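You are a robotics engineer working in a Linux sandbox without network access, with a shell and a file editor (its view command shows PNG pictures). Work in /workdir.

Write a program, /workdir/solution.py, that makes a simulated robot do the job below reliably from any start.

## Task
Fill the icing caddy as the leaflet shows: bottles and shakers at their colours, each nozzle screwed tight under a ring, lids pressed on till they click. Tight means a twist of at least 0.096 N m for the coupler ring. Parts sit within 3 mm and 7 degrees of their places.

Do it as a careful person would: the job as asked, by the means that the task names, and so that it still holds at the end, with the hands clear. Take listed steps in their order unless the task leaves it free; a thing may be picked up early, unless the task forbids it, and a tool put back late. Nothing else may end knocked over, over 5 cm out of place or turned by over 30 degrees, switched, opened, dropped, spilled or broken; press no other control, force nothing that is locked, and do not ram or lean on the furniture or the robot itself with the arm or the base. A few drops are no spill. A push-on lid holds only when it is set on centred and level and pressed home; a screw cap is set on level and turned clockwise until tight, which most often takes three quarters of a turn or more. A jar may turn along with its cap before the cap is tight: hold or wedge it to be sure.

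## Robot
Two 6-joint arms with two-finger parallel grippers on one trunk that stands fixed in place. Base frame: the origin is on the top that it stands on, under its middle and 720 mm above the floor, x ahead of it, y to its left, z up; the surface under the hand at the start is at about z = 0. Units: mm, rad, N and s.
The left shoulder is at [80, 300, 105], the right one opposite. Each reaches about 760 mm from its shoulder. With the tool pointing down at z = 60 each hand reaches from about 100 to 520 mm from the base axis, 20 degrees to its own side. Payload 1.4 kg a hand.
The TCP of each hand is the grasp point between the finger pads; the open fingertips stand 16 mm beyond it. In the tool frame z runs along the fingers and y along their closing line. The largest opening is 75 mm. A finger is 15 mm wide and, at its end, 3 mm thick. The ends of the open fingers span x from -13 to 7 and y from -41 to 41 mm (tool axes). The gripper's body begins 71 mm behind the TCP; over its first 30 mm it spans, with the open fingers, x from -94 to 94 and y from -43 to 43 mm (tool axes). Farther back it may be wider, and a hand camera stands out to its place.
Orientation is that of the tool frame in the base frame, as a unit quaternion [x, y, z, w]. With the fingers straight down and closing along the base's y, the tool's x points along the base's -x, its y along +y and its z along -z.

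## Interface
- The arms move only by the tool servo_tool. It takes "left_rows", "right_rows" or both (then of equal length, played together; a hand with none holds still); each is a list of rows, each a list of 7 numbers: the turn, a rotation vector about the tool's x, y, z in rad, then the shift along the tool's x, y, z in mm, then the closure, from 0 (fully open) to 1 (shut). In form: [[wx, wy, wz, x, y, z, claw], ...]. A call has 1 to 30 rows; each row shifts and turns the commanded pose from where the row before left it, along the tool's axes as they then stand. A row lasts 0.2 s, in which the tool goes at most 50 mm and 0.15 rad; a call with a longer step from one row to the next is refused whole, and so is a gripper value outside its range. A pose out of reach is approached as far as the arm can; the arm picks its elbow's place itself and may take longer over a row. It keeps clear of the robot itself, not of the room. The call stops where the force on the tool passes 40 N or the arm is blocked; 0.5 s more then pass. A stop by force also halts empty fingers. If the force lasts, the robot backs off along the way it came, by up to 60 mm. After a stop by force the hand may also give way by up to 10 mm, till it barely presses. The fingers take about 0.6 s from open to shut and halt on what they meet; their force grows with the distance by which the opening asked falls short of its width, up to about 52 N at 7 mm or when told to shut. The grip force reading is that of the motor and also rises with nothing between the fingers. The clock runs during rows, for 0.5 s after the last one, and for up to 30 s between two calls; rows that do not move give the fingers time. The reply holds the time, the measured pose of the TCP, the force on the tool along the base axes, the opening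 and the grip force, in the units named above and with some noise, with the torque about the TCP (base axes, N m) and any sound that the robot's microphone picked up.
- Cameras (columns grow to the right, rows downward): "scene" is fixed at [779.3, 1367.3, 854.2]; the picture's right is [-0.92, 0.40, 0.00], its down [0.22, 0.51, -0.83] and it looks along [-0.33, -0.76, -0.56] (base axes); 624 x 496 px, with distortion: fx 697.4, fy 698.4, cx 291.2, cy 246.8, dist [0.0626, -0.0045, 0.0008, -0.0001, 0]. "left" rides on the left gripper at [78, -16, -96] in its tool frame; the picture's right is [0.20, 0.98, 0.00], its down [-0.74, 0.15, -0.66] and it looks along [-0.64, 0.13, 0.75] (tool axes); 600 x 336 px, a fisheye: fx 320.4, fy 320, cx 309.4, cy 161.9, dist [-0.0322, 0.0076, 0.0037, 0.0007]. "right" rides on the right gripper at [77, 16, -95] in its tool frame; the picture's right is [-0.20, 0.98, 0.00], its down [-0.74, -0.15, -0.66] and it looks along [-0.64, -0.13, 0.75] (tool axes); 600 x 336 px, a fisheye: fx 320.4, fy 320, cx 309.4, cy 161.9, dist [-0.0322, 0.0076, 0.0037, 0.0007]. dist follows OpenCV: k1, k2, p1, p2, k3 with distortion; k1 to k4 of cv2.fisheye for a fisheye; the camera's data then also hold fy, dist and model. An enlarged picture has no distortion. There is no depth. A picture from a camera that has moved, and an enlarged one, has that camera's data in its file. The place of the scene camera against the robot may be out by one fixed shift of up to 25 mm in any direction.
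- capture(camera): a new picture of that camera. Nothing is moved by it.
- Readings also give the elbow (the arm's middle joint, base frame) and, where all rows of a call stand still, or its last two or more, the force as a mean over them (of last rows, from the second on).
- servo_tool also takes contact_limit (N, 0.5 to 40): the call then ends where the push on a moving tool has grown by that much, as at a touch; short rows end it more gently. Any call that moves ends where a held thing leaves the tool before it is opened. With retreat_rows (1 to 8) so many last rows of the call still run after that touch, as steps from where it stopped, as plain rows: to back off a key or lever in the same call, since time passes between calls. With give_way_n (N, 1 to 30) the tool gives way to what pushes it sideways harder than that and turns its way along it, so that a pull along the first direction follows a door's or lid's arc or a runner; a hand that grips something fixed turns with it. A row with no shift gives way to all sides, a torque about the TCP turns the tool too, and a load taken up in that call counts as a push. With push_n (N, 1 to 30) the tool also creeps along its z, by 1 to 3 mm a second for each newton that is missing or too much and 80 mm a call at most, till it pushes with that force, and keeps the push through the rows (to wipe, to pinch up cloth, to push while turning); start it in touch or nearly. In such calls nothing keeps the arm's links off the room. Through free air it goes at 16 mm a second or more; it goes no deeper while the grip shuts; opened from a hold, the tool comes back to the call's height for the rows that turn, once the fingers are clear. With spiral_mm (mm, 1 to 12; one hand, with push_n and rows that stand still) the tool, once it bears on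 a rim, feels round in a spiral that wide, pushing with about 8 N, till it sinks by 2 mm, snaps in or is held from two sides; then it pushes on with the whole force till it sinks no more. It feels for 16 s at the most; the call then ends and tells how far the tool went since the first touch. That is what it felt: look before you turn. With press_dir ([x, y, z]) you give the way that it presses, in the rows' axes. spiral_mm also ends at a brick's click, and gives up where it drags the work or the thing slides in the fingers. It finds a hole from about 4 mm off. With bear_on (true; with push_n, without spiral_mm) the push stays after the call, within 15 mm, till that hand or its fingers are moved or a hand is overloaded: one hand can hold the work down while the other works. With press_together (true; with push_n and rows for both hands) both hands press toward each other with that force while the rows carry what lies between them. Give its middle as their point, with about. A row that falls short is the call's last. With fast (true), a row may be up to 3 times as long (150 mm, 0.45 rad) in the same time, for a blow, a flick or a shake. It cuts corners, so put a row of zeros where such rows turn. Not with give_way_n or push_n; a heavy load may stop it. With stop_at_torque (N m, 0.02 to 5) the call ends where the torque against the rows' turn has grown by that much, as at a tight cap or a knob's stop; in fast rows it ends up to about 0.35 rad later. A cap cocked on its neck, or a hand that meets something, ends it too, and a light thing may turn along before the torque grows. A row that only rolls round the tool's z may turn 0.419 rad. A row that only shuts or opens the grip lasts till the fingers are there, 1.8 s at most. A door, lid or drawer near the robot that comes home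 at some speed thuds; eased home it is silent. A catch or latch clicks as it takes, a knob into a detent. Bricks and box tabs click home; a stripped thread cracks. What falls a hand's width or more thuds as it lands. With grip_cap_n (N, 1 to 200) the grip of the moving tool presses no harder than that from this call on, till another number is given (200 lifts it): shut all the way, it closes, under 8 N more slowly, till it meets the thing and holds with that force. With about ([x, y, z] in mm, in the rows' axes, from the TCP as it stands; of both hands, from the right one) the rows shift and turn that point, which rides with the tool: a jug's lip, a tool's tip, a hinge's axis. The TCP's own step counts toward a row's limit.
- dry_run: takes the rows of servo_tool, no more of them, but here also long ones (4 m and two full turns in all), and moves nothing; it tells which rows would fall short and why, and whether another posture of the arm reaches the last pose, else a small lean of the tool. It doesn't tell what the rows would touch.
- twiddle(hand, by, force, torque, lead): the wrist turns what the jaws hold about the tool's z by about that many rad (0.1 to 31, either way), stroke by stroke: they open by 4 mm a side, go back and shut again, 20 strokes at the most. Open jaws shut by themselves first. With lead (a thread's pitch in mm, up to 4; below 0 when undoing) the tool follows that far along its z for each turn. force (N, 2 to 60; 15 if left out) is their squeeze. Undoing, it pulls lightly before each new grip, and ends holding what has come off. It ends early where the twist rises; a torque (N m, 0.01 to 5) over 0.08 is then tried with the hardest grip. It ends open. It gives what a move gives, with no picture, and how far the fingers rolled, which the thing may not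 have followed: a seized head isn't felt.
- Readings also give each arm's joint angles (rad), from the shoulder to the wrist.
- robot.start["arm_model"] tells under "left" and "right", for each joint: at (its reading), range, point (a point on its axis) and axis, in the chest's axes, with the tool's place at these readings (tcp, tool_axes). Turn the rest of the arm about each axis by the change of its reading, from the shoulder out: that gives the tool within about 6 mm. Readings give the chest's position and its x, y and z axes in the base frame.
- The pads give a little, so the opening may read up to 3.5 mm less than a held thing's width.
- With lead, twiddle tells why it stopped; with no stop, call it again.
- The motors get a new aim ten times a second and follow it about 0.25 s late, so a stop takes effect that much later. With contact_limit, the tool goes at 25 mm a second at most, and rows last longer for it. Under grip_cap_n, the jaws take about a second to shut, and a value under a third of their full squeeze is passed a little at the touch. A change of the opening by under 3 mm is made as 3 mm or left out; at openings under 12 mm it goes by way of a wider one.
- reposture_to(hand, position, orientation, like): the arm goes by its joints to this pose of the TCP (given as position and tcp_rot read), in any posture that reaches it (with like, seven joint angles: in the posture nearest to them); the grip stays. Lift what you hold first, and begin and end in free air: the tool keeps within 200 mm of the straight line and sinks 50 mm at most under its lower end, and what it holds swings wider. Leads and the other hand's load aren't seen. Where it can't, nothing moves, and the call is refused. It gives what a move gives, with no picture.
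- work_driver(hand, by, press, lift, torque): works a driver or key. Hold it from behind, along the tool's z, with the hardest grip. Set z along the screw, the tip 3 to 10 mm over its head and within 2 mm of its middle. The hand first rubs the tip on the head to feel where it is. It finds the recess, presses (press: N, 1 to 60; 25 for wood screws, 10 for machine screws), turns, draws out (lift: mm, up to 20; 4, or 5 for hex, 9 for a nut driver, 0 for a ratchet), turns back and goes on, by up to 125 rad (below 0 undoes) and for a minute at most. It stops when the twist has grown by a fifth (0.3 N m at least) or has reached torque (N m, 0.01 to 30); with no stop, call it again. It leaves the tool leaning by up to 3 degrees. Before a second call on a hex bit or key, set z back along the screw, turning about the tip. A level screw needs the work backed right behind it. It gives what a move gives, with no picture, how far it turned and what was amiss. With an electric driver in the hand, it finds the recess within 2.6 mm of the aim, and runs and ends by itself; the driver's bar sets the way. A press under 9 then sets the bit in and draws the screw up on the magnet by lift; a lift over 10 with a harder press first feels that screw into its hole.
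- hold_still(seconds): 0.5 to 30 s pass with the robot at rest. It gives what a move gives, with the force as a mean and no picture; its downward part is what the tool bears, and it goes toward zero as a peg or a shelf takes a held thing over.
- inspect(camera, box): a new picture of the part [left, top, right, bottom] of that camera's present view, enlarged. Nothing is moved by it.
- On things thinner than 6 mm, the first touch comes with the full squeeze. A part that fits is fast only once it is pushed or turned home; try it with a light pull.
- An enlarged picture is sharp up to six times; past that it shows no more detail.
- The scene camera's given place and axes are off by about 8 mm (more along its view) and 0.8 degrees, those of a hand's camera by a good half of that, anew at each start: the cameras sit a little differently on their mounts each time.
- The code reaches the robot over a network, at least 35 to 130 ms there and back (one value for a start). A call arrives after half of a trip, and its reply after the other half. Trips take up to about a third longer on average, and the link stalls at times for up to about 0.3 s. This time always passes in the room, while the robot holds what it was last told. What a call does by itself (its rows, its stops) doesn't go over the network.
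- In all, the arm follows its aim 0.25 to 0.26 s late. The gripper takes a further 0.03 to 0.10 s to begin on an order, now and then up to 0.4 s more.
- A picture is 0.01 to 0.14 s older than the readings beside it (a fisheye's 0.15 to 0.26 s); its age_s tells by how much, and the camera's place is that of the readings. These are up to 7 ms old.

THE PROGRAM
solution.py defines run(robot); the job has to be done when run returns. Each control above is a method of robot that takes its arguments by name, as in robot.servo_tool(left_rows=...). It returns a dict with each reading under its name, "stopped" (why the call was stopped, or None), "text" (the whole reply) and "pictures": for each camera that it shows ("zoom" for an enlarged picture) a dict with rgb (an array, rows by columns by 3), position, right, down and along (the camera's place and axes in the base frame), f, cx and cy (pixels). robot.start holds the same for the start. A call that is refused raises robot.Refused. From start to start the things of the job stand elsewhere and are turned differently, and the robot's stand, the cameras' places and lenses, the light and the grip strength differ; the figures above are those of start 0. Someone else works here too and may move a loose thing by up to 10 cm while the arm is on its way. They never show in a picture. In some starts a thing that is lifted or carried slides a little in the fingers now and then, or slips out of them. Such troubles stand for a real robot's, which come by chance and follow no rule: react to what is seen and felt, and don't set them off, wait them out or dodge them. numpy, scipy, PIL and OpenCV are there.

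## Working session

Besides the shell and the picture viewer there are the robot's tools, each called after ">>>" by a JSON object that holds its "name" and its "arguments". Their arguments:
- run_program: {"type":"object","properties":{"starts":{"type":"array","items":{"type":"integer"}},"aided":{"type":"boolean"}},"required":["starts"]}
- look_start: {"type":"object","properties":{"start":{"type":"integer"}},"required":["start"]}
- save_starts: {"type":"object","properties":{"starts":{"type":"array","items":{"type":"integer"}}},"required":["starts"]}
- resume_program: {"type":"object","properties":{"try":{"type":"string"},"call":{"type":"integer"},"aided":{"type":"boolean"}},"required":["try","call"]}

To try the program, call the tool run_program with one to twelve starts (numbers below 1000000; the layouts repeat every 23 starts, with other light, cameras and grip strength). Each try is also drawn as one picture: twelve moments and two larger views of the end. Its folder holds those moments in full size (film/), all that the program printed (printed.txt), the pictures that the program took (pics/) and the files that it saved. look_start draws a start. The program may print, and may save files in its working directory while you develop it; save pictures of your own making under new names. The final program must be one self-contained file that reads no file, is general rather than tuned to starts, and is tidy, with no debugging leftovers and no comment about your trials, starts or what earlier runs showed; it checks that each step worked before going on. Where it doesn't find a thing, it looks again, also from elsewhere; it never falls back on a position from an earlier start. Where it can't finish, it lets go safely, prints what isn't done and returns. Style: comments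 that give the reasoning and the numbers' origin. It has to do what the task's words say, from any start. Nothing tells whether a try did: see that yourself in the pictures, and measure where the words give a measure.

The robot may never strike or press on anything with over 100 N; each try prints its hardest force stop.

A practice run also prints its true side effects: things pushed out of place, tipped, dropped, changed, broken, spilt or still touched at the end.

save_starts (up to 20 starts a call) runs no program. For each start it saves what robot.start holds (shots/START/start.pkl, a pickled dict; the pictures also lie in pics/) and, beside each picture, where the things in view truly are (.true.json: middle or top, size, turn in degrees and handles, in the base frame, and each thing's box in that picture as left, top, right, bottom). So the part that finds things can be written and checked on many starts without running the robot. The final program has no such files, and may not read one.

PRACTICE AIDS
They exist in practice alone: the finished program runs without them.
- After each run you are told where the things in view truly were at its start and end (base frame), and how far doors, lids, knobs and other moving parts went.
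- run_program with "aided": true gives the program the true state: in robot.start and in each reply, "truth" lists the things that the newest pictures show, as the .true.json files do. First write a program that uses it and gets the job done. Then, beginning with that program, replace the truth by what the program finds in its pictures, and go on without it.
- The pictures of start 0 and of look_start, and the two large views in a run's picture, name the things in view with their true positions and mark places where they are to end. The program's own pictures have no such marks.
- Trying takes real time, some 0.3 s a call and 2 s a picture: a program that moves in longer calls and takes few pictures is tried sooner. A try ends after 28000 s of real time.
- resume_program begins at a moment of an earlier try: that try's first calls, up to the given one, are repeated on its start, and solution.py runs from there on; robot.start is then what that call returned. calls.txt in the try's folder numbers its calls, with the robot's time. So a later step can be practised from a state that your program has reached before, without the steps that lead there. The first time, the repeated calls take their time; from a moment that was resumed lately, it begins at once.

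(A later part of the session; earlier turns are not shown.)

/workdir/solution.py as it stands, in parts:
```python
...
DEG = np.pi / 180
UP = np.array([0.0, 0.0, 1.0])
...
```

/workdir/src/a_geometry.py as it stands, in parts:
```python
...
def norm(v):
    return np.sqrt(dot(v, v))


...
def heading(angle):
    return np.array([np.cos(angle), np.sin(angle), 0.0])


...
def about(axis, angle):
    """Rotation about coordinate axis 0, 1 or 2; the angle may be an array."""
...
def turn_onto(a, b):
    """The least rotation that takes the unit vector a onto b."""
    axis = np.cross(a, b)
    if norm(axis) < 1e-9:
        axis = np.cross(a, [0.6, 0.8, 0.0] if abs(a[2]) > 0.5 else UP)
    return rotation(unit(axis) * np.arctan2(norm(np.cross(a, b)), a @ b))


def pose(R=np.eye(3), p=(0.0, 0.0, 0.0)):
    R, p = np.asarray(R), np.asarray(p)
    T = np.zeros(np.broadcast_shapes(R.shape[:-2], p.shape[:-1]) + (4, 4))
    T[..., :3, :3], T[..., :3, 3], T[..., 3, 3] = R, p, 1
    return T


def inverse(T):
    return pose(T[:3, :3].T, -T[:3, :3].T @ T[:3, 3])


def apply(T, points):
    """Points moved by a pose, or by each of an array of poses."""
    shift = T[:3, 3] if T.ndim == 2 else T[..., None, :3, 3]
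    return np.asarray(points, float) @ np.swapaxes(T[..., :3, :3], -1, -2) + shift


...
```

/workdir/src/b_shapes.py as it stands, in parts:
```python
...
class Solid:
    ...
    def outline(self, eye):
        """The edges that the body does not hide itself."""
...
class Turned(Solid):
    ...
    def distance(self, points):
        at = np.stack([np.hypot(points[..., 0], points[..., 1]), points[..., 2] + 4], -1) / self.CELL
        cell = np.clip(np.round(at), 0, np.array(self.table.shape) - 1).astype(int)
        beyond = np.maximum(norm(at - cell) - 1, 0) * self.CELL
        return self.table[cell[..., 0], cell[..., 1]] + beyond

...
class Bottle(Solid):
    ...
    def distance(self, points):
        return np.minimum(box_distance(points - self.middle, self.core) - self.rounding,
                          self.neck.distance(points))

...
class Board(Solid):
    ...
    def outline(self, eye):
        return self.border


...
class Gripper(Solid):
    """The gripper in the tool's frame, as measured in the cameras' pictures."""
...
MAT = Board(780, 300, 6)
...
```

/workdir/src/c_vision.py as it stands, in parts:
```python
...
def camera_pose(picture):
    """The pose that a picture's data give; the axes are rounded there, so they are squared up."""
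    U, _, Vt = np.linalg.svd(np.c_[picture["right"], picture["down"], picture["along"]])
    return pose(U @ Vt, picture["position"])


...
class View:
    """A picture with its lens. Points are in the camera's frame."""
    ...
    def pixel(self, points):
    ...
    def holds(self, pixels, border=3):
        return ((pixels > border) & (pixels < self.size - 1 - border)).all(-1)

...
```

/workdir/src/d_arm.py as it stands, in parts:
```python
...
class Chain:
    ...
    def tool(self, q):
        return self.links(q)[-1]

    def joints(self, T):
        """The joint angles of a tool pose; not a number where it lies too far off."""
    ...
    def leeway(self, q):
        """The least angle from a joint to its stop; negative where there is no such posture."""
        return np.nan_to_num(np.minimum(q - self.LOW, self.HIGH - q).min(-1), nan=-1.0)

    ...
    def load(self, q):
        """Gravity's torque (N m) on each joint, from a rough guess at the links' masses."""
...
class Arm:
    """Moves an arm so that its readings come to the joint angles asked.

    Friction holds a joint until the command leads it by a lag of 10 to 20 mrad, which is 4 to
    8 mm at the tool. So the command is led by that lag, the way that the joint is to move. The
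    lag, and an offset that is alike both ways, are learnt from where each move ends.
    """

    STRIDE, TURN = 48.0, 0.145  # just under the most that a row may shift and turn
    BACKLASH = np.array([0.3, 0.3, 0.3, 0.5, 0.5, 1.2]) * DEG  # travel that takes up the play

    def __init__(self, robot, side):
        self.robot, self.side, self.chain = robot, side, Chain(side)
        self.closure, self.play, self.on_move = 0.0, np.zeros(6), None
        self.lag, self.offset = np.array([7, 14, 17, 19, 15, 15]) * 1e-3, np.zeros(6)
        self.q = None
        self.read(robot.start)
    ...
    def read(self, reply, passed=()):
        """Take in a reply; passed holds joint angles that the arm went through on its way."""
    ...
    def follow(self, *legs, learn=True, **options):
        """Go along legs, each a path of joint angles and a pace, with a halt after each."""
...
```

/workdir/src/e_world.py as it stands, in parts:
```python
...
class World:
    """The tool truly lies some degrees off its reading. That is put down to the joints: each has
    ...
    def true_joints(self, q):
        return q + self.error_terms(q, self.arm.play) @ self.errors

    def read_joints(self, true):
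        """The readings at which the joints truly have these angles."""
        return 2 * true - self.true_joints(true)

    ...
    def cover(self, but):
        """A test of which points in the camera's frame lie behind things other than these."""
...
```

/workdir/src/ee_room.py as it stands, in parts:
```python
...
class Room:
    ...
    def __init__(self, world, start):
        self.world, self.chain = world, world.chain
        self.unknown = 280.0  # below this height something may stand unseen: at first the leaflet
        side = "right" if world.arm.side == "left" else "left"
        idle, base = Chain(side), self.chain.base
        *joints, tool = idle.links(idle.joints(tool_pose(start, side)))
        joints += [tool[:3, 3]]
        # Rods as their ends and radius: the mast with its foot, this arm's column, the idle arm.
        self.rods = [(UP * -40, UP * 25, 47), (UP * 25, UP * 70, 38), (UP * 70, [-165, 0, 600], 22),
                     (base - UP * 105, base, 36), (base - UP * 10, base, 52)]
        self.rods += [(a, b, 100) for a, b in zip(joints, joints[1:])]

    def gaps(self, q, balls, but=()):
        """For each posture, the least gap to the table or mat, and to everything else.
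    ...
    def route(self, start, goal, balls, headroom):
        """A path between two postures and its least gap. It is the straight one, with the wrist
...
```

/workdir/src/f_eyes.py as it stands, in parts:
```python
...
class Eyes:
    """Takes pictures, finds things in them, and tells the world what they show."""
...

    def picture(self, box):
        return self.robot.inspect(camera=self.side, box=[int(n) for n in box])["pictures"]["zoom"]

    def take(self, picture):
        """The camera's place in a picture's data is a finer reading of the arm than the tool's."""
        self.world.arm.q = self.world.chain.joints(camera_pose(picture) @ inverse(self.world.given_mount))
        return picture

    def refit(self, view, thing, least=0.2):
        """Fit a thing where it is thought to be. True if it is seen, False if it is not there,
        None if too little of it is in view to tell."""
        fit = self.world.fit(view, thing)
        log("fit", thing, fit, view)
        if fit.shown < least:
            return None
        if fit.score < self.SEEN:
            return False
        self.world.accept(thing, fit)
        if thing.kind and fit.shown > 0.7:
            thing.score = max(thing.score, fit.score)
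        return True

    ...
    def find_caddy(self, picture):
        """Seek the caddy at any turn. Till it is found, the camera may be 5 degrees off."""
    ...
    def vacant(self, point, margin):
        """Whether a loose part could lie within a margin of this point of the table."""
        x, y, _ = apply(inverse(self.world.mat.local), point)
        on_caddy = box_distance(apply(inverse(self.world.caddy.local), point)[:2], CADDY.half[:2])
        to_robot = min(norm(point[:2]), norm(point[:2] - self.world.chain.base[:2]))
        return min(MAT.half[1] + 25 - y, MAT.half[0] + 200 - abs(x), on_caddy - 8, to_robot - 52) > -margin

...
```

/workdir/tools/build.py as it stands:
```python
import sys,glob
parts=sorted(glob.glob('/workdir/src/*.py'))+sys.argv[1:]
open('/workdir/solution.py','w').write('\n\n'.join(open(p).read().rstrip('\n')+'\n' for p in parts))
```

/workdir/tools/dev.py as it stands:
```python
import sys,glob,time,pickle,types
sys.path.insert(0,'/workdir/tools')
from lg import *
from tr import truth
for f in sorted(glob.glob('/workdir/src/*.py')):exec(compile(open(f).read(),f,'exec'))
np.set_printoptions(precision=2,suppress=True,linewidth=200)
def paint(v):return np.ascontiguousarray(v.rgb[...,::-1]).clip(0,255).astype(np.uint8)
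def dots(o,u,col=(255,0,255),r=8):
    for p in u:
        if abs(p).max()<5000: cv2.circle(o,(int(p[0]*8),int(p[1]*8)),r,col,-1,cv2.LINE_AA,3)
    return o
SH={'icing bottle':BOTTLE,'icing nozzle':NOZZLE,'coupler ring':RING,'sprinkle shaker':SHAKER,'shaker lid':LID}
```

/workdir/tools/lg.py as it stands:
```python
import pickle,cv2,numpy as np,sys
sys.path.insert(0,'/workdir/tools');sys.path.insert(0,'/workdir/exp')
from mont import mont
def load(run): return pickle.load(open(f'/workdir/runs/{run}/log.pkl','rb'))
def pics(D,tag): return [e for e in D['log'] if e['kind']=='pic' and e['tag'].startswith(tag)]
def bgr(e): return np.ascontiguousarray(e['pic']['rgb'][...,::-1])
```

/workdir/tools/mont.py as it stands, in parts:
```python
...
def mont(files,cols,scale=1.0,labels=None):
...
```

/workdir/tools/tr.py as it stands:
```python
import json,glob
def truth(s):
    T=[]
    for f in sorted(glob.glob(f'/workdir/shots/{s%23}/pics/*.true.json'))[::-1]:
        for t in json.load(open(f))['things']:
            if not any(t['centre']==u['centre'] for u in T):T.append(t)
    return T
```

```bash
cd /workdir && cat > src/ef_pilot.py <<'EOF'
class Trouble(Exception):
    """A step did not work out; the text tells how."""


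class Pilot:
    """Brings the hand to true poses, by clear ways."""

    def __init__(self, world, room):
        self.world, self.room, self.arm, self.chain = world, room, world.arm, world.chain

    def balls(self, opening, load=None, sparse=1):
        """The hand's balls, and those of a load given as a shape and its pose in the hand."""
        balls = Gripper(opening).balls(self.world.camera.local[:3, 3])
        if load:
            skin = apply(load[1], load[0].skin[::3])
            balls = np.vstack([balls, np.c_[skin, np.zeros(len(skin))]])
        return balls[(balls[:, 3] > 0) | (np.arange(len(balls)) % sparse == 0)]

    def here(self):
        return self.world.true_joints(self.arm.q)

    def travel(self, goal, opening=None):
        """Go to a posture. A load is carried low, so that a slip is only a short fall."""
        held = self.world.held
        balls = self.balls(max(self.arm.opening, opening or 0), held and (held.shape, held.local), 3)
        path, gap = self.room.route(self.here(), goal, balls, 20 if held else 110)
        log("route", len(path), gap)
        if gap < -3:
            raise Trouble("there is no clear way")
        if opening is not None:
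            self.arm.closure = 1 - opening / Arm.OPEN
        if not self.arm.follow(([self.world.read_joints(q) for q in path], 0.6 if held else 0.9)):
            raise Trouble("the arm met something on its way")

    def lookout(self, point, distance, sight, turn=0.0):
        """Go to where the camera has a point at about this distance along its ray sight, as
        steeply as may be. With turn, a view from that bearing is liked better."""
        world = self.world
        zenith, azimuth, spin, far = (a.ravel() for a in np.meshgrid(
            np.arange(8, 60, 12) * DEG, np.arange(16) * np.pi / 8, np.arange(16) * np.pi / 8,
            distance * np.array([0.75, 1, 1.25, 1.5])))
        R = about(2, azimuth) @ about(1, np.pi - zenith) @ about(2, spin)
        q = self.chain.joints(pose(R @ turn_onto(sight, UP), point - R[..., 2] * far[:, None])
                              @ inverse(world.camera.local))
        cost = (zenith / 0.5) ** 2 + 3 * np.abs(np.log(far / distance)) + 0.3 * norm(q - self.here())
        if turn:
            cost -= 2 * np.sin(zenith) * np.cos(azimuth - turn)
        q = q[[i for i in np.argsort(cost) if self.chain.leeway(q[i]) > 0.07][:200]]
        clear = np.minimum(*self.room.gaps(q, self.balls(0, sparse=3))) > 25
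        if clear.any():
            self.travel(q[clear.argmax()], 0)
        return clear.any()
EOF
python3 - <<'EOF'
p='/workdir/src/d_arm.py';s=open(p).read()
s=s.replace('''    STRIDE, TURN = 48.0''','''    OPEN = 75.0
    STRIDE, TURN = 48.0''')
open(p,'w').write(s)
p='/workdir/src/ef_pilot.py';s=open(p).read()
s=s.replace('''        q = q[[i for i in np.argsort(cost) if self.chain.leeway(q[i]) > 0.07][:200]]
''','''        able = self.chain.leeway(q) > 0.07
        q = q[able][np.argsort(cost[able])[:200]]
''')
open(p,'w').write(s)
EOF
cat > exp/e5.py <<'EOF'
import pickle,time
def log(*a):
    if a[0] in('route','caddy'):print(a)
def run(robot):
    sc=robot.start['pictures']['scene'];p=np.array(sc['position']);al=np.array(sc['along']);aim=p-al*p[2]/al[2]
    side='left' if aim[1]>0 else 'right'
    a=Arm(robot,side);W=World(a,robot.start);room=Room(W,robot.start);P=Pilot(W,room);Y=Eyes(robot,W);L=[]
    def pic(tag,box):
        r=Y.take(Y.picture(box));L.append(dict(kind='pic',tag=tag,pic=r,q=a.q,play=a.play,opening=a.opening,box=box));return r
    a.follow((np.array([a.q[0],-.15,1.5,1.4,0,0]),1))
    print(Y.refit(View(pic('fingers',[130,60,500,336])),W.hand))
    sight=np.array([0,-np.sin(.31),np.cos(.31)])
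    for b in (-30,0,-60,30):
        if P.lookout(a.chain.base*[1,1,0]+330*heading(b*DEG),430,sight) and Y.find_caddy(pic('caddy',Y.WIDE)):break
    room.unknown=110
    spots=apply(W.mat.local,[(x,y,0) for x in range(-480,481,40) for y in range(-380,141,40)])
    spots=np.array([p for p in spots if Y.vacant(p,0) and norm(p-a.chain.base)<760])
    weight=np.exp(-np.maximum(MAT.distance(apply(inverse(W.mat.local),spots)),0)/100)
    near=norm(spots[:,None]-spots)<140
    while len(L)<18 and weight.any():
        i=(near@weight).argmax();t0=time.process_time();print('aim',apply(inverse(W.mat.local),spots[i]).round(),(near@weight).max().round(1))
        if P.lookout(spots[i],380,sight):
            v=View(pic('survey',Y.WIDE));Y.refit(v,W.caddy);Y.refit(v,W.mat,.1);c=apply(inverse(W.pose(W.camera)),spots+UP*10)
            weight[v.holds(v.pixel(c),35)&~W.cover([W.mat])(c)]=0
            print(a.q.round(2),W.pose(W.camera)[:3,3].round(),time.process_time()-t0,a.reply['time'])
        weight[norm(spots-spots[i])<60]=0
    pickle.dump(dict(log=L,start=robot.start,side=side),open('log.pkl','wb'))
EOF
python3 tools/build.py exp/e5.py
```

```text
(no output)
```

>>> {"name": "run_program", "arguments": {"starts": [0,2]}}

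```text
start 0: the program crashed; ended at 2 s after 2 calls; force stops 0; side effects: none; picture: runs/011_start0/film.png
truly, at the start (base frame, mm): sprinkle shaker middle [423.0, 673.0, 26.0], turned 99.0 degrees; icing bottle middle [587.0, 429.0, 49.0], turned -18.0 degrees; icing nozzle middle [267.0, 379.0, 16.0], turned 74.0 degrees; icing bottle middle [658.0, 339.0, 49.0], turned -135.0 degrees; icing nozzle middle [160.0, 235.0, 16.0], turned 90.0 degrees; icing bottle middle [634.0, 520.0, 49.0], turned 33.0 degrees; icing nozzle middle [270.0, 233.0, 22.0], turned 160.0 degrees; icing bottle middle [718.0, 400.0, 49.0], turned -135.0 degrees; icing nozzle middle [194.0, 252.0, 8.0], turned -135.0 degrees; sprinkle shaker middle [556.0, 485.0, 32.0], turned 55.0 degrees; sprinkle shaker middle [411.0, 409.0, 32.0], turned -151.0 degrees; coupler ring middle [209.0, 53.0, 14.0], turned -135.0 degrees; coupler ring middle [159.0, 4.0, 14.0], turned -135.0 degrees; coupler ring middle [139.0, 110.0, 14.0], turned 178.0 degrees; coupler ring middle [97.0, 43.0, 14.0], turned -42.0 degrees; shaker lid middle [258.0, 4.0, 13.0], turned -135.0 degrees
truly, at the end (base frame, mm): sprinkle shaker middle [423.0, 673.0, 26.0], turned 99.0 degrees; icing bottle middle [587.0, 429.0, 49.0], turned -18.0 degrees; icing nozzle middle [267.0, 379.0, 16.0], turned 74.0 degrees; icing bottle middle [658.0, 339.0, 49.0], turned -135.0 degrees; icing nozzle middle [160.0, 235.0, 16.0], turned 90.0 degrees; icing bottle middle [634.0, 520.0, 49.0], turned 33.0 degrees; icing nozzle middle [270.0, 233.0, 22.0], turned 160.0 degrees; icing bottle middle [718.0, 400.0, 49.0], turned -135.0 degrees; icing nozzle middle [194.0, 252.0, 8.0], turned -135.0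 degrees; sprinkle shaker middle [556.0, 485.0, 32.0], turned 55.0 degrees; sprinkle shaker middle [411.0, 409.0, 32.0], turned -151.0 degrees; coupler ring middle [209.0, 53.0, 14.0], turned -135.0 degrees; coupler ring middle [159.0, 4.0, 14.0], turned -135.0 degrees; coupler ring middle [139.0, 110.0, 14.0], turned 178.0 degrees; coupler ring middle [97.0, 43.0, 14.0], turned -42.0 degrees; shaker lid middle [258.0, 4.0, 13.0], turned -135.0 degrees
True
Traceback (most recent call last):
  File "solution.py", line 1265, in run
    spots=apply(W.mat.local,[(x,y,0) for x in range(-480,481,40) for y in range(-380,141,40)])
                ^^^^^^^^^^^
AttributeError: 'NoneType' object has no attribute 'local'

start 2: the program crashed; ended at 2 s after 2 calls; force stops 0; side effects: none; picture: runs/011_start2/film.png
truly, at the start (base frame, mm): sprinkle shaker middle [164.0, -66.0, 32.0], turned 176.0 degrees; icing bottle middle [290.0, -145.0, 49.0], turned -90.0 degrees; icing nozzle middle [139.0, -336.0, 19.0], turned -51.0 degrees; icing bottle middle [394.0, -134.0, 49.0], turned -47.0 degrees; icing nozzle middle [138.0, -468.0, 19.0], turned -156.0 degrees; icing bottle middle [290.0, -60.0, 49.0], turned -90.0 degrees; icing nozzle middle [218.0, -524.0, 22.0], turned 13.0 degrees; icing bottle middle [362.0, -30.0, 49.0], turned -145.0 degrees; icing nozzle middle [111.0, -574.0, 8.0], turned -94.0 degrees; sprinkle shaker middle [229.0, -89.0, 32.0], turned -156.0 degrees; sprinkle shaker middle [182.0, -265.0, 32.0], turned 169.0 degrees; coupler ring middle [260.0, -665.0, 14.0], turned -90.0 degrees; coupler ring middle [260.0, -735.0, 14.0], turned -90.0 degrees; coupler ring middle [163.0, -662.0, 14.0], turned -94.0 degrees;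 coupler ring middle [45.0, -623.0, 8.0], turned 88.0 degrees; shaker lid middle [330.0, -665.0, 13.0], turned -90.0 degrees
truly, at the end (base frame, mm): sprinkle shaker middle [164.0, -66.0, 32.0], turned 176.0 degrees; icing bottle middle [290.0, -145.0, 49.0], turned -90.0 degrees; icing nozzle middle [139.0, -336.0, 19.0], turned -51.0 degrees; icing bottle middle [394.0, -134.0, 49.0], turned -47.0 degrees; icing nozzle middle [138.0, -468.0, 19.0], turned -156.0 degrees; icing bottle middle [290.0, -60.0, 49.0], turned -90.0 degrees; icing nozzle middle [218.0, -524.0, 22.0], turned 13.0 degrees; icing bottle middle [362.0, -30.0, 49.0], turned -145.0 degrees; icing nozzle middle [111.0, -574.0, 8.0], turned -94.0 degrees; sprinkle shaker middle [229.0, -89.0, 32.0], turned -156.0 degrees; sprinkle shaker middle [182.0, -265.0, 32.0], turned 169.0 degrees; coupler ring middle [260.0, -665.0, 14.0], turned -90.0 degrees; coupler ring middle [260.0, -735.0, 14.0], turned -90.0 degrees; coupler ring middle [163.0, -662.0, 14.0], turned -94.0 degrees; coupler ring middle [45.0, -623.0, 8.0], turned 88.0 degrees; shaker lid middle [330.0, -665.0, 13.0], turned -90.0 degrees
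True
Traceback (most recent call last):
  File "solution.py", line 1265, in run
    spots=apply(W.mat.local,[(x,y,0) for x in range(-480,481,40) for y in range(-380,141,40)])
                ^^^^^^^^^^^
AttributeError: 'NoneType' object has no attribute 'local'
```

```bash
cd /workdir && cat > exp/t2.py <<'EOF'
exec(open('tools/dev.py').read())
def log(*a):print(a)
st=pickle.load(open('shots/0/start.pkl','rb'));rb=types.SimpleNamespace(start=st)
a=Arm(rb,'left');W=World(a,st);room=Room(W,st);P=Pilot(W,room)
a.q=np.array([0,-.15,1.5,1.4,0,0])
print(room.gaps(a.q[None],P.balls(0)),a.chain.tool(a.q)[:3,3])
q=np.array([[0,-0.15,1.58,1.45,0.6,-1.95],[0,-0.3,1.3,1.5,0.6,-1.95]]);print(room.gaps(q,P.balls(0)),a.chain.tool(q)[:,:3,3])
def fol(leg):a.q=leg[0][-1];return True
a.follow=fol
sight=np.array([0,-np.sin(.31),np.cos(.31)])
for u in (280,250,110):
  room.unknown=u
  for r in (100,200,330,450,600):
    t=time.time();print(u,r,P.lookout(a.chain.base*[1,1,0]+r*heading(-.5),430 if u>200 else 380,sight),a.q,W.pose(W.camera)[:3,3],round(time.time()-t,2))
EOF
export OPENBLAS_NUM_THREADS=1; python3 exp/t2.py
```

```text
(array([-58.11]), array([100.48])) [317.5  300.   239.31]
(array([-14.11,  88.72]), array([145., 145.])) [[339.1  172.38 282.24]
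 [301.4  172.38 399.05]]
280 100 False [ 0.   -0.15  1.5   1.4   0.    0.  ] [208.29 283.69 295.21] 0.01
280 200 False [ 0.   -0.15  1.5   1.4   0.    0.  ] [208.29 283.69 295.21] 0.01
280 330 False [ 0.   -0.15  1.5   1.4   0.    0.  ] [208.29 283.69 295.21] 0.02
280 450 False [ 0.   -0.15  1.5   1.4   0.    0.  ] [208.29 283.69 295.21] 0.01
('route', 16, np.float64(-50.24111251505101))Traceback (most recent call last):
  File "/workdir/exp/t2.py", line 14, in <module>
    t=time.time();print(u,r,P.lookout(a.chain.base*[1,1,0]+r*heading(-.5),430 if u>200 else 380,sight),a.q,W.pose(W.camera)[:3,3],round(time.time()-t,2))
                            ~~~~~~~~~^^^^^^^^^^^^^^^^^^^^^^^^^^^^^^^^^^^^^^^^^^^^^^^^^^^^^^^^^^^^^^^^^
  File "/workdir/src/ef_pilot.py", line 52, in lookout
    self.travel(q[clear.argmax()], 0)
    ~~~~~~~~~~~^^^^^^^^^^^^^^^^^^^^^^
  File "/workdir/src/ef_pilot.py", line 29, in travel
    raise Trouble("there is no clear way")
Trouble: there is no clear way
```

```bash
cd /workdir && sed -i 's/self.unknown = 280.0  # below this height something may stand unseen: at first the leaflet/self.unknown = 180.0  # below this height something may stand unseen/' src/ee_room.py && sed -i 's/for u in (280,250,110)/for u in (180,110)/' exp/t2.py && export OPENBLAS_NUM_THREADS=1; python3 exp/t2.py
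```

```text
(array([41.89]), array([100.48])) [317.5  300.   239.31]
(array([ 85.89, 188.72]), array([145., 145.])) [[339.1  172.38 282.24]
 [301.4  172.38 399.05]]
180 100 False [ 0.   -0.15  1.5   1.4   0.    0.  ] [208.29 283.69 295.21] 0.01
180 200 False [ 0.   -0.15  1.5   1.4   0.    0.  ] [208.29 283.69 295.21] 0.02
('route', 12, np.float64(43.04154440186657))
180 330 True [ 0.07 -0.27  1.71  1.44  0.49 -1.74] [312.16 179.18 376.31] 0.04
('route', 7, np.float64(52.7635958547209))
180 450 True [-0.14  0.1   1.37  1.3   0.43 -1.96] [417.43 121.67 376.34] 0.03
('route', 7, np.float64(27.463127399291256))
180 600 True [-0.08  0.54  0.98  1.17  0.66 -1.98] [536.72 132.43 357.17] 0.04
110 100 False [-0.08  0.54  0.98  1.17  0.66 -1.98] [536.72 132.43 357.17] 0.01
('route', 16, np.float64(43.29932642809971))
110 200 True [-0.01 -0.51  2.08  1.44  0.25 -1.78] [250.67 167.47 282.21] 0.05
('route', 7, np.float64(66.71945079184962))
110 330 True [-0.02 -0.32  1.73  1.4   0.42 -1.82] [300.7  162.03 376.3 ] 0.03
('route', 7, np.float64(122.7635958547209))
110 450 True [-0.14  0.1   1.37  1.3   0.43 -1.96] [417.43 121.67 376.34] 0.03
('route', 7, np.float64(97.46312739929125))
110 600 True [-0.08  0.54  0.98  1.17  0.66 -1.98] [536.72 132.43 357.17] 0.03
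```

```bash
cd /workdir && python3 - <<'EOF'
p='/workdir/src/ef_pilot.py';s=open(p).read()
old=s[s.index("    def lookout"):s.index("        if turn:")]
new='''    def lookout(self, point, distance, turn=0.0):
        """Go to where the camera sees a point from about this distance, as steeply as may be,
        in the part of its view that the shut gripper leaves free. With turn, a view along that
        bearing is liked better."""
        world = self.world
        zenith, azimuth, spin, far, aside = (a.ravel() for a in np.meshgrid(
            np.arange(8, 60, 12) * DEG, np.arange(16) * np.pi / 8, np.arange(16) * np.pi / 8,
            distance * np.array([0.55, 0.75, 1, 1.3]), [-0.45, 0, 0.45]))
        R = about(2, azimuth) @ about(1, np.pi - zenith) @ about(2, spin)
        camera = pose(R @ about(1, aside) @ about(0, -0.31), point - R[..., 2] * far[:, None])
        q = self.chain.joints(camera @ inverse(world.camera.local))
        cost = ((zenith / 0.5) ** 2 + 3 * np.abs(np.log(far / distance)) + np.abs(aside)
                + 0.3 * norm(q - self.here()))
'''
s=s.replace(old,new);open(p,'w').write(s)
p='/workdir/src/f_eyes.py';s=open(p).read()
old=s[s.index("    def picture"):s.index("    def refit")]
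new='''    def picture(self, points, margin):
        """An enlarged picture of these points of the base frame, with a margin in pixels."""
        world, lens = self.world, self.lens
        pixels = lens.pixel(apply(inverse(world.pose(world.camera)), points))
        middle = np.clip((pixels.max(0) + pixels.min(0)) / 2, 20, lens.size - 20)
        # The picture is a square round the box, so the box may be cut short at the view's edge.
        half = np.minimum(min(np.ptp(pixels, axis=0).max() / 2 + margin, 170),
                          np.minimum(middle, lens.size - middle))
        box = [int(n) for n in (*(middle - half), *(middle + half))]
        return self.take(self.robot.inspect(camera=self.side, box=box)["pictures"]["zoom"])

    def take(self, picture):
        """The camera's place in a picture's data is a finer reading of the arm than the tool's."""
        self.world.arm.q = self.world.chain.joints(camera_pose(picture) @ inverse(self.world.given_mount))
        return picture

'''
s=s.replace(old,new);open(p,'w').write(s)
p='exp/e5.py';s=open(p).read()
s=s.replace('''    def pic(tag,box):
        r=Y.take(Y.picture(box));L.append(dict(kind='pic',tag=tag,pic=r,q=a.q,play=a.play,opening=a.opening,box=box));return r''','''    def pic(tag,pts,m):
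        r=Y.picture(pts,m);L.append(dict(kind='pic',tag=tag,pic=r,q=a.q,play=a.play,opening=a.opening,aim=pts));return r''')
s=s.replace("pic('fingers',[130,60,500,336])","pic('fingers',apply(W.pose(W.hand),W.hand.shape.outline(0)[0]),10)")
s=s.replace("if P.lookout(a.chain.base*[1,1,0]+330*heading(b*DEG),430,sight) and Y.find_caddy(pic('caddy',Y.WIDE)):break","pt=a.chain.base*[1,1,0]+330*heading(b*DEG)\n        if P.lookout(pt,430) and Y.find_caddy(pic('caddy',[pt],170)):break")
s=s.replace("380,sight)","380)").replace("pic('survey',Y.WIDE)","pic('survey',[spots[i]],145)")
s=s.replace("if a[0] in('route','caddy'):print(a)","if a[0] in('caddy',) or a[0]=='route' and a[2]<15:print(a)").replace("print('aim',apply(inverse(W.mat.local),spots[i]).round(),(near@weight).max().round(1))","print(apply(inverse(W.mat.local),spots[i]).round()[:2],int((near@weight).max()),end=' ')").replace("print(a.q.round(2),W.pose(W.camera)[:3,3].round(),time.process_time()-t0,a.reply['time'])","print(int(W.pose(W.camera)[2,3]),a.reply['time'],end='; ')")
open(p,'w').write(s)
EOF
sed -i 's/,sight),a.q/),a.q/' exp/t2.py; export OPENBLAS_NUM_THREADS=1; python3 exp/t2.py | grep -v route; python3 tools/build.py exp/e5.py
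```

```text
(array([41.89]), array([100.48])) [317.5  300.   239.31]
(array([ 85.89, 188.72]), array([145., 145.])) [[339.1  172.38 282.24]
 [301.4  172.38 399.05]]
180 100 False [ 0.   -0.15  1.5   1.4   0.    0.  ] [208.29 283.69 295.21] 0.03
180 200 True [ 0.36 -0.54  1.79  1.46  0.58 -1.01] [182.6  204.11 376.31] 0.04
180 330 True [ 0.07 -0.27  1.71  1.44  0.49 -1.74] [312.16 179.18 376.31] 0.04
180 450 True [-0.14  0.1   1.37  1.3   0.43 -1.96] [417.43 121.67 376.34] 0.04
180 600 True [-0.08  0.54  0.98  1.17  0.66 -1.98] [536.72 132.43 357.17] 0.06
110 100 True [ 0.29 -0.35  2.03  1.44  0.47 -0.6 ] [175.78 224.   282.25] 0.07
110 200 True [ 0.36 -0.54  1.79  1.46  0.58 -1.01] [182.6  204.11 376.31] 0.04
110 330 True [ 0.07 -0.27  1.71  1.44  0.49 -1.74] [312.16 179.18 376.31] 0.04
110 450 True [-0.14  0.1   1.37  1.3   0.43 -1.96] [417.43 121.67 376.34] 0.04
110 600 True [-0.08  0.54  0.98  1.17  0.66 -1.98] [536.72 132.43 357.17] 0.04
```

>>> {"name": "run_program", "arguments": {"starts": [0,2,5,7,14,18]}}

```text
start 0: the program ran to its end; ended at 46 s after 30 calls; force stops 0; side effects: none; picture: runs/012_start0/film.png
truly, at the start (base frame, mm): sprinkle shaker middle [423.0, 673.0, 26.0], turned 99.0 degrees; icing bottle middle [587.0, 429.0, 49.0], turned -18.0 degrees; icing nozzle middle [267.0, 379.0, 16.0], turned 74.0 degrees; icing bottle middle [658.0, 339.0, 49.0], turned -135.0 degrees; icing nozzle middle [160.0, 235.0, 16.0], turned 90.0 degrees; icing bottle middle [634.0, 520.0, 49.0], turned 33.0 degrees; icing nozzle middle [270.0, 233.0, 22.0], turned 160.0 degrees; icing bottle middle [718.0, 400.0, 49.0], turned -135.0 degrees; icing nozzle middle [194.0, 252.0, 8.0], turned -135.0 degrees; sprinkle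 shaker middle [556.0, 485.0, 32.0], turned 55.0 degrees; sprinkle shaker middle [411.0, 409.0, 32.0], turned -151.0 degrees; coupler ring middle [209.0, 53.0, 14.0], turned -135.0 degrees; coupler ring middle [159.0, 4.0, 14.0], turned -135.0 degrees; coupler ring middle [139.0, 110.0, 14.0], turned 178.0 degrees; coupler ring middle [97.0, 43.0, 14.0], turned -42.0 degrees; shaker lid middle [258.0, 4.0, 13.0], turned -135.0 degrees
truly, at the end (base frame, mm): sprinkle shaker middle [423.0, 673.0, 26.0], turned 99.0 degrees; icing bottle middle [587.0, 429.0, 49.0], turned -18.0 degrees; icing nozzle middle [267.0, 379.0, 16.0], turned 74.0 degrees; icing bottle middle [658.0, 339.0, 49.0], turned -135.0 degrees; icing nozzle middle [160.0, 235.0, 16.0], turned 90.0 degrees; icing bottle middle [634.0, 520.0, 49.0], turned 33.0 degrees; icing nozzle middle [270.0, 233.0, 22.0], turned 160.0 degrees; icing bottle middle [718.0, 400.0, 49.0], turned -135.0 degrees; icing nozzle middle [194.0, 252.0, 8.0], turned -135.0 degrees; sprinkle shaker middle [556.0, 485.0, 32.0], turned 55.0 degrees; sprinkle shaker middle [411.0, 409.0, 32.0], turned -151.0 degrees; coupler ring middle [209.0, 53.0, 14.0], turned -135.0 degrees; coupler ring middle [159.0, 4.0, 14.0], turned -135.0 degrees; coupler ring middle [139.0, 110.0, 14.0], turned 178.0 degrees; coupler ring middle [97.0, 43.0, 14.0], turned -42.0 degrees; shaker lid middle [258.0, 4.0, 13.0], turned -135.0 degrees
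True
('caddy', np.float64(0.36509894990208497), np.float64(0.991869918699187))
('caddy', np.float64(0.8301127126253948), np.float64(0.8455284552845529))
[-240.  -20.] 37 360 11.4; [321. -60.] 31 377 15.0; [  40. -176.] 23 375 17.8; [-45. 102.] 17 353 19.9; [-279. -223.] 12 357 22.8; [275. 107.] 11 375 26.8; [ 403. -290.] 3 378 30.1; [-202.  -21.] 2 349 34.7; [-116. -340.] 1 377 37.5; [ 79. -96.] 1 377 40.1; [-479. -187.] 0 317 43.2; [-476. -387.] 0 364 45.9;

start 2: the program ran to its end; ended at 73 s after 35 calls; force stops 0; side effects: none; picture: runs/012_start2/film.png
truly, at the start (base frame, mm): sprinkle shaker middle [164.0, -66.0, 32.0], turned 176.0 degrees; icing bottle middle [290.0, -145.0, 49.0], turned -90.0 degrees; icing nozzle middle [139.0, -336.0, 19.0], turned -51.0 degrees; icing bottle middle [394.0, -134.0, 49.0], turned -47.0 degrees; icing nozzle middle [138.0, -468.0, 19.0], turned -156.0 degrees; icing bottle middle [290.0, -60.0, 49.0], turned -90.0 degrees; icing nozzle middle [218.0, -524.0, 22.0], turned 13.0 degrees; icing bottle middle [362.0, -30.0, 49.0], turned -145.0 degrees; icing nozzle middle [111.0, -574.0, 8.0], turned -94.0 degrees; sprinkle shaker middle [229.0, -89.0, 32.0], turned -156.0 degrees; sprinkle shaker middle [182.0, -265.0, 32.0], turned 169.0 degrees; coupler ring middle [260.0, -665.0, 14.0], turned -90.0 degrees; coupler ring middle [260.0, -735.0, 14.0], turned -90.0 degrees; coupler ring middle [163.0, -662.0, 14.0], turned -94.0 degrees; coupler ring middle [45.0, -623.0, 8.0], turned 88.0 degrees; shaker lid middle [330.0, -665.0, 13.0], turned -90.0 degrees
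truly, at the end (base frame, mm): sprinkle shaker middle [164.0, -66.0, 32.0], turned 176.0 degrees; icing bottle middle [290.0, -145.0, 49.0], turned -90.0 degrees; icing nozzle middle [139.0, -336.0, 19.0], turned -51.0 degrees; icing bottle middle [394.0, -134.0, 49.0], turned -47.0 degrees; icing nozzle middle [138.0, -468.0, 19.0], turned -156.0 degrees; icing nozzle middle [218.0, -524.0, 22.0], turned 13.0 degrees; icing bottle middle [362.0, -30.0, 49.0], turned -145.0 degrees; icing nozzle middle [111.0, -574.0, 8.0], turned -94.0 degrees; sprinkle shaker middle [182.0, -265.0, 32.0], turned 169.0 degrees; coupler ring middle [260.0, -665.0, 14.0], turned -90.0 degrees; coupler ring middle [260.0, -735.0, 14.0], turned -90.0 degrees; coupler ring middle [163.0, -662.0, 14.0], turned -94.0 degrees; coupler ring middle [45.0, -623.0, 8.0], turned 88.0 degrees; shaker lid middle [330.0, -665.0, 13.0], turned -90.0 degrees; shaker lid middle [330.0, -735.0, 13.0], turned -90.0 degrees; shaker lid middle [390.0, -747.0, 13.0], turned -84.0 degrees
True
('caddy', np.float64(0.84876764430449), np.float64(1.0))
[-240.  -20.] 37 375 10.3; [ 320. -101.] 31 378 15.3; [   1. -100.] 20 282 18.3; [280.  99.] 15 374 21.0; [-1. 99.] 14 372 23.6; [ 160. -221.] 8 377 27.1; [-400. -222.] 7 357 33.4; [-361.   99.] 6 376 36.1; [-119. -340.] 3 280 40.9; [ 401. -298.] 2 353 50.4; [399.  62.] 1 357 53.0; [-322.   99.] 1 372 57.8; [ 201. -378.] 0 355 63.3; [-480. -182.] 0 381 70.0; [-359. -381.] 0 371 72.6;

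start 5: the program ran to its end; ended at 47 s after 27 calls; force stops 0; side effects: none; picture: runs/012_start5/film.png
truly, at the start (base frame, mm): sprinkle shaker middle [567.0, 633.0, 16.0], turned -141.0 degrees; icing bottle middle [597.0, 400.0, 49.0], turned -135.0 degrees; icing nozzle middle [371.0, 399.0, 16.0], turned -120.0 degrees; icing bottle middle [658.0, 339.0, 49.0], turned -135.0 degrees; icing nozzle middle [296.0, 223.0, 22.0], turned -163.0 degrees; icing bottle middle [622.0, 464.0, 49.0], turned -157.0 degrees; icing nozzle middle [256.0, 170.0, 22.0], turned -100.0 degrees; icing bottle middle [718.0, 400.0, 49.0], turned -135.0 degrees; icing nozzle middle [187.0, 165.0, 22.0], turned -40.0 degrees; sprinkle shaker middle [396.0, 628.0, 26.0], turned -177.0 degrees; sprinkle shaker middle [490.0, 433.0, 32.0], turned 6.0 degrees; coupler ring middle [209.0, 53.0, 14.0], turned -135.0 degrees; coupler ring middle [159.0, 4.0, 14.0], turned -135.0 degrees; coupler ring middle [159.0, 103.0, 14.0], turned -135.0 degrees; coupler ring middle [121.0, 64.0, 14.0], turned -59.0 degrees; shaker lid middle [258.0, 4.0, 13.0], turned -135.0 degrees
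truly, at the end (base frame, mm): sprinkle shaker middle [567.0, 633.0, 16.0], turned -141.0 degrees; icing bottle middle [597.0, 400.0, 49.0], turned -135.0 degrees; icing nozzle middle [371.0, 399.0, 16.0], turned -120.0 degrees; icing bottle middle [658.0, 339.0, 49.0], turned -135.0 degrees; icing nozzle middle [296.0, 223.0, 22.0], turned -163.0 degrees; icing bottle middle [622.0, 464.0, 49.0], turned -157.0 degrees; icing nozzle middle [256.0, 170.0, 22.0], turned -100.0 degrees; icing bottle middle [718.0, 400.0, 49.0], turned -135.0 degrees; icing nozzle middle [187.0, 165.0, 22.0], turned -40.0 degrees; sprinkle shaker middle [396.0, 628.0, 26.0], turned -177.0 degrees; sprinkle shaker middle [490.0, 433.0, 32.0], turned 6.0 degrees; coupler ring middle [209.0, 53.0, 14.0], turned -135.0 degrees; coupler ring middle [159.0, 4.0, 14.0], turned -135.0 degrees; coupler ring middle [159.0, 103.0, 14.0], turned -135.0 degrees; coupler ring middle [121.0, 64.0, 14.0], turned -59.0 degrees; shaker lid middle [258.0, 4.0, 13.0], turned -135.0 degrees
True
('caddy', np.float64(0.8829424920493268), np.float64(1.0))
[-240.  -20.] 37 365 10.0; [318. -56.] 30 378 13.5; [  42. -173.] 24 378 16.9; [ 44. 107.] 16 369 19.3; [-237. -211.] 13 356 22.1; [287. 105.] 7 372 25.9; [ 397. -308.] 3 381 30.1; [-477. -124.] 3 349 39.1; [-201. -371.] 1 375 42.0; [-481. -366.] 0 362 44.6; [ -41. -374.] 0 376 47.2;

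start 7: the program ran to its end; ended at 65 s after 32 calls; force stops 0; side effects: none; picture: runs/012_start7/film.png
truly, at the start (base frame, mm): sprinkle shaker middle [205.0, -30.0, 32.0], turned -90.0 degrees; icing bottle middle [309.0, -145.0, 49.0], turned -118.0 degrees; icing nozzle middle [135.0, -316.0, 16.0], turned -64.0 degrees; icing bottle middle [399.0, -129.0, 49.0], turned 28.0 degrees; icing nozzle middle [61.0, -470.0, 16.0], turned 156.0 degrees; icing bottle middle [264.0, -69.0, 49.0], turned 49.0 degrees; icing nozzle middle [152.0, -528.0, 22.0], turned 54.0 degrees; icing bottle middle [375.0, -60.0, 49.0], turned -90.0 degrees; icing nozzle middle [108.0, -622.0, 16.0], turned 180.0 degrees; sprinkle shaker middle [168.0, -83.0, 32.0], turned -142.0 degrees; sprinkle shaker middle [201.0, -261.0, 32.0], turned -109.0 degrees; coupler ring middle [260.0, -665.0, 14.0], turned -90.0 degrees; coupler ring middle [260.0, -735.0, 14.0], turned -90.0 degrees; coupler ring middle [178.0, -594.0, 14.0], turned -77.0 degrees; coupler ring middle [210.0, -760.0, 14.0], turned 1.0 degrees; shaker lid middle [330.0, -665.0, 13.0], turned -90.0 degrees
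truly, at the end (base frame, mm): sprinkle shaker middle [205.0, -30.0, 32.0], turned -90.0 degrees; icing bottle middle [309.0, -145.0, 49.0], turned -118.0 degrees; icing nozzle middle [135.0, -316.0, 16.0], turned -64.0 degrees; icing bottle middle [399.0, -129.0, 49.0], turned 28.0 degrees; icing nozzle middle [61.0, -470.0, 16.0], turned 156.0 degrees; icing bottle middle [264.0, -69.0, 49.0], turned 49.0 degrees; icing nozzle middle [152.0, -528.0, 22.0], turned 54.0 degrees; icing bottle middle [375.0, -60.0, 49.0], turned -90.0 degrees; icing nozzle middle [108.0, -622.0, 16.0], turned 180.0 degrees; sprinkle shaker middle [168.0, -83.0, 32.0], turned -142.0 degrees; sprinkle shaker middle [201.0, -261.0, 32.0], turned -109.0 degrees; coupler ring middle [260.0, -665.0, 14.0], turned -90.0 degrees; coupler ring middle [260.0, -735.0, 14.0], turned -90.0 degrees; coupler ring middle [178.0, -594.0, 14.0], turned -77.0 degrees; coupler ring middle [210.0, -760.0, 14.0], turned 1.0 degrees; shaker lid middle [330.0, -665.0, 13.0], turned -90.0 degrees
True
('caddy', np.float64(0.7704316384370269), np.float64(1.0))
[-240.  -20.] 37 375 9.9; [ 317. -104.] 31 354 14.1; [  39. -149.] 23 359 16.6; [119.  91.] 14 371 19.9; [-402.   90.] 10 354 23.3; [-440. -270.] 7 358 26.2; [398.  96.] 7 363 32.5; [ 361. -305.] 4 368 35.7; [-82.  52.] 4 375 40.3; [-159. -348.] 2 282 45.6; [-481. -110.] 1 376 50.2; [  82. -386.] 1 374 55.9; [158.  95.] 1 358 59.8; [-398. -389.] 0 353 64.7;

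start 14: the program ran to its end; ended at 54 s after 36 calls; force stops 0; side effects: none; picture: runs/012_start14/film.png
truly, at the start (base frame, mm): sprinkle shaker middle [548.0, 616.0, 16.0], turned -130.0 degrees; icing bottle middle [597.0, 400.0, 49.0], turned -135.0 degrees; icing nozzle middle [392.0, 305.0, 22.0], turned 158.0 degrees; icing bottle middle [697.0, 300.0, 49.0], turned 11.0 degrees; icing nozzle middle [340.0, 286.0, 22.0], turned 54.0 degrees; icing bottle middle [658.0, 460.0, 49.0], turned -135.0 degrees; icing nozzle middle [137.0, 226.0, 16.0], turned 82.0 degrees; icing bottle middle [684.0, 406.0, 49.0], turned 138.0 degrees; icing nozzle middle [145.0, 202.0, 8.0], turned 38.0 degrees; sprinkle shaker middle [533.0, 513.0, 32.0], turned -134.0 degrees; sprinkle shaker middle [475.0, 356.0, 32.0], turned -79.0 degrees; coupler ring middle [209.0, 53.0, 14.0], turned -135.0 degrees; coupler ring middle [133.0, -11.0, 14.0], turned 68.0 degrees; coupler ring middle [182.0, 105.0, 14.0], turned -30.0 degrees; coupler ring middle [60.0, 148.0, 8.0], turned 47.0 degrees; shaker lid middle [258.0, 4.0, 13.0], turned -135.0 degrees
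truly, at the end (base frame, mm): sprinkle shaker middle [548.0, 616.0, 16.0], turned -130.0 degrees; icing bottle middle [597.0, 400.0, 49.0], turned -135.0 degrees; icing nozzle middle [392.0, 305.0, 22.0], turned 158.0 degrees; icing bottle middle [697.0, 300.0, 49.0], turned 11.0 degrees; icing nozzle middle [340.0, 286.0, 22.0], turned 54.0 degrees; icing bottle middle [658.0, 460.0, 49.0], turned -135.0 degrees; icing nozzle middle [137.0, 226.0, 16.0], turned 82.0 degrees; icing bottle middle [684.0, 406.0, 49.0], turned 138.0 degrees; icing nozzle middle [145.0, 202.0, 8.0], turned 38.0 degrees; sprinkle shaker middle [533.0, 513.0, 32.0], turned -134.0 degrees; sprinkle shaker middle [475.0, 356.0, 32.0], turned -79.0 degrees; coupler ring middle [209.0, 53.0, 14.0], turned -135.0 degrees; coupler ring middle [133.0, -11.0, 14.0], turned 68.0 degrees; coupler ring middle [182.0, 105.0, 14.0], turned -30.0 degrees; coupler ring middle [60.0, 148.0, 8.0], turned 47.0 degrees; shaker lid middle [258.0, 4.0, 13.0], turned -135.0 degrees
True
('caddy', np.float64(0.8749425475778473), np.float64(1.0))
[-240.  -20.] 37 366 10.2; [319. -60.] 31 375 13.9; [  35. -171.] 23 378 16.8; [-10. 111.] 15 372 19.3; [-283. -215.] 12 363 22.4; [310. 118.] 10 354 26.5; [ 34. -48.] 7 383 29.3; [115. -86.] 4 369 31.0; [ 400. -281.] 3 375 36.3; [-484. -139.] 2 322 43.2; [115. -87.] 2 375 46.6; [114. -87.] 2 374 48.1; [113. -87.] 2 375 49.6; [113. -87.] 2 376 51.0; [113. -87.] 2 374 52.5; [113. -87.] 2 376 54.0;

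start 18: the program ran to its end; ended at 46 s after 26 calls; force stops 0; side effects: none; picture: runs/012_start18/film.png
truly, at the start (base frame, mm): sprinkle shaker middle [575.0, 642.0, 16.0], turned -134.0 degrees; icing bottle middle [593.0, 435.0, 49.0], turned 86.0 degrees; icing nozzle middle [395.0, 423.0, 16.0], turned 133.0 degrees; icing bottle middle [717.0, 380.0, 49.0], turned 108.0 degrees; icing nozzle middle [354.0, 323.0, 22.0], turned 146.0 degrees; icing bottle middle [717.0, 528.0, 49.0], turned 88.0 degrees; icing nozzle middle [278.0, 346.0, 16.0], turned 17.0 degrees; icing bottle middle [758.0, 462.0, 49.0], turned 177.0 degrees; icing nozzle middle [231.0, 284.0, 8.0], turned -142.0 degrees; sprinkle shaker middle [638.0, 520.0, 32.0], turned 59.0 degrees; sprinkle shaker middle [510.0, 412.0, 32.0], turned -69.0 degrees; coupler ring middle [244.0, 88.0, 14.0], turned -135.0 degrees; coupler ring middle [193.0, 22.0, 14.0], turned 90.0 degrees; coupler ring middle [192.0, 207.0, 11.0], turned 12.0 degrees; coupler ring middle [168.0, 107.0, 14.0], turned -25.0 degrees; shaker lid middle [313.0, 21.0, 13.0], turned 137.0 degrees
truly, at the end (base frame, mm): sprinkle shaker middle [575.0, 642.0, 16.0], turned -134.0 degrees; icing bottle middle [593.0, 435.0, 49.0], turned 86.0 degrees; icing nozzle middle [395.0, 423.0, 16.0], turned 133.0 degrees; icing bottle middle [717.0, 380.0, 49.0], turned 108.0 degrees; icing nozzle middle [354.0, 323.0, 22.0], turned 146.0 degrees; icing bottle middle [717.0, 528.0, 49.0], turned 88.0 degrees; icing nozzle middle [278.0, 346.0, 16.0], turned 17.0 degrees; icing bottle middle [758.0, 462.0, 49.0], turned 177.0 degrees; icing nozzle middle [231.0, 284.0, 8.0], turned -142.0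 degrees; sprinkle shaker middle [638.0, 520.0, 32.0], turned 59.0 degrees; sprinkle shaker middle [510.0, 412.0, 32.0], turned -69.0 degrees; coupler ring middle [244.0, 88.0, 14.0], turned -135.0 degrees; coupler ring middle [193.0, 22.0, 14.0], turned 90.0 degrees; shaker lid middle [313.0, 21.0, 13.0], turned 137.0 degrees; shaker lid middle [263.0, -10.0, 13.0], turned 1.0 degrees; shaker lid middle [356.0, -43.0, 13.0], turned 134.0 degrees
True
('caddy', np.float64(0.8904674308819435), np.float64(0.9776422764227642))
[-240.  -20.] 37 362 10.3; [ 322. -103.] 31 377 13.8; [   1. -180.] 22 376 17.8; [-2. 98.] 17 354 20.4; [318. 103.] 14 377 22.9; [-276. -225.] 10 357 27.2; [ 126. -340.] 2 280 29.9; [   2. -101.] 2 374 32.4; [ 407. -335.] 1 282 37.3; [-113. -343.] 1 375 43.2; [-473. -389.] 0 327 45.8;
```

```bash
cd /workdir && cat > exp/t3.py <<'EOF'
exec(open('tools/dev.py').read())
ims=[]
for s,ks in ((0,(0,1,2)),(2,(0,1,2)),(14,(0,1,2)),(7,(0,1,2))):
    E=pics(load(f'012_start{s}'),'survey');ims+=[bgr(E[k]) for k in ks]
cv2.imwrite('v/a.png',mont(ims,3,.72))
EOF
python3 exp/t3.py
```

```text
(no output)
```

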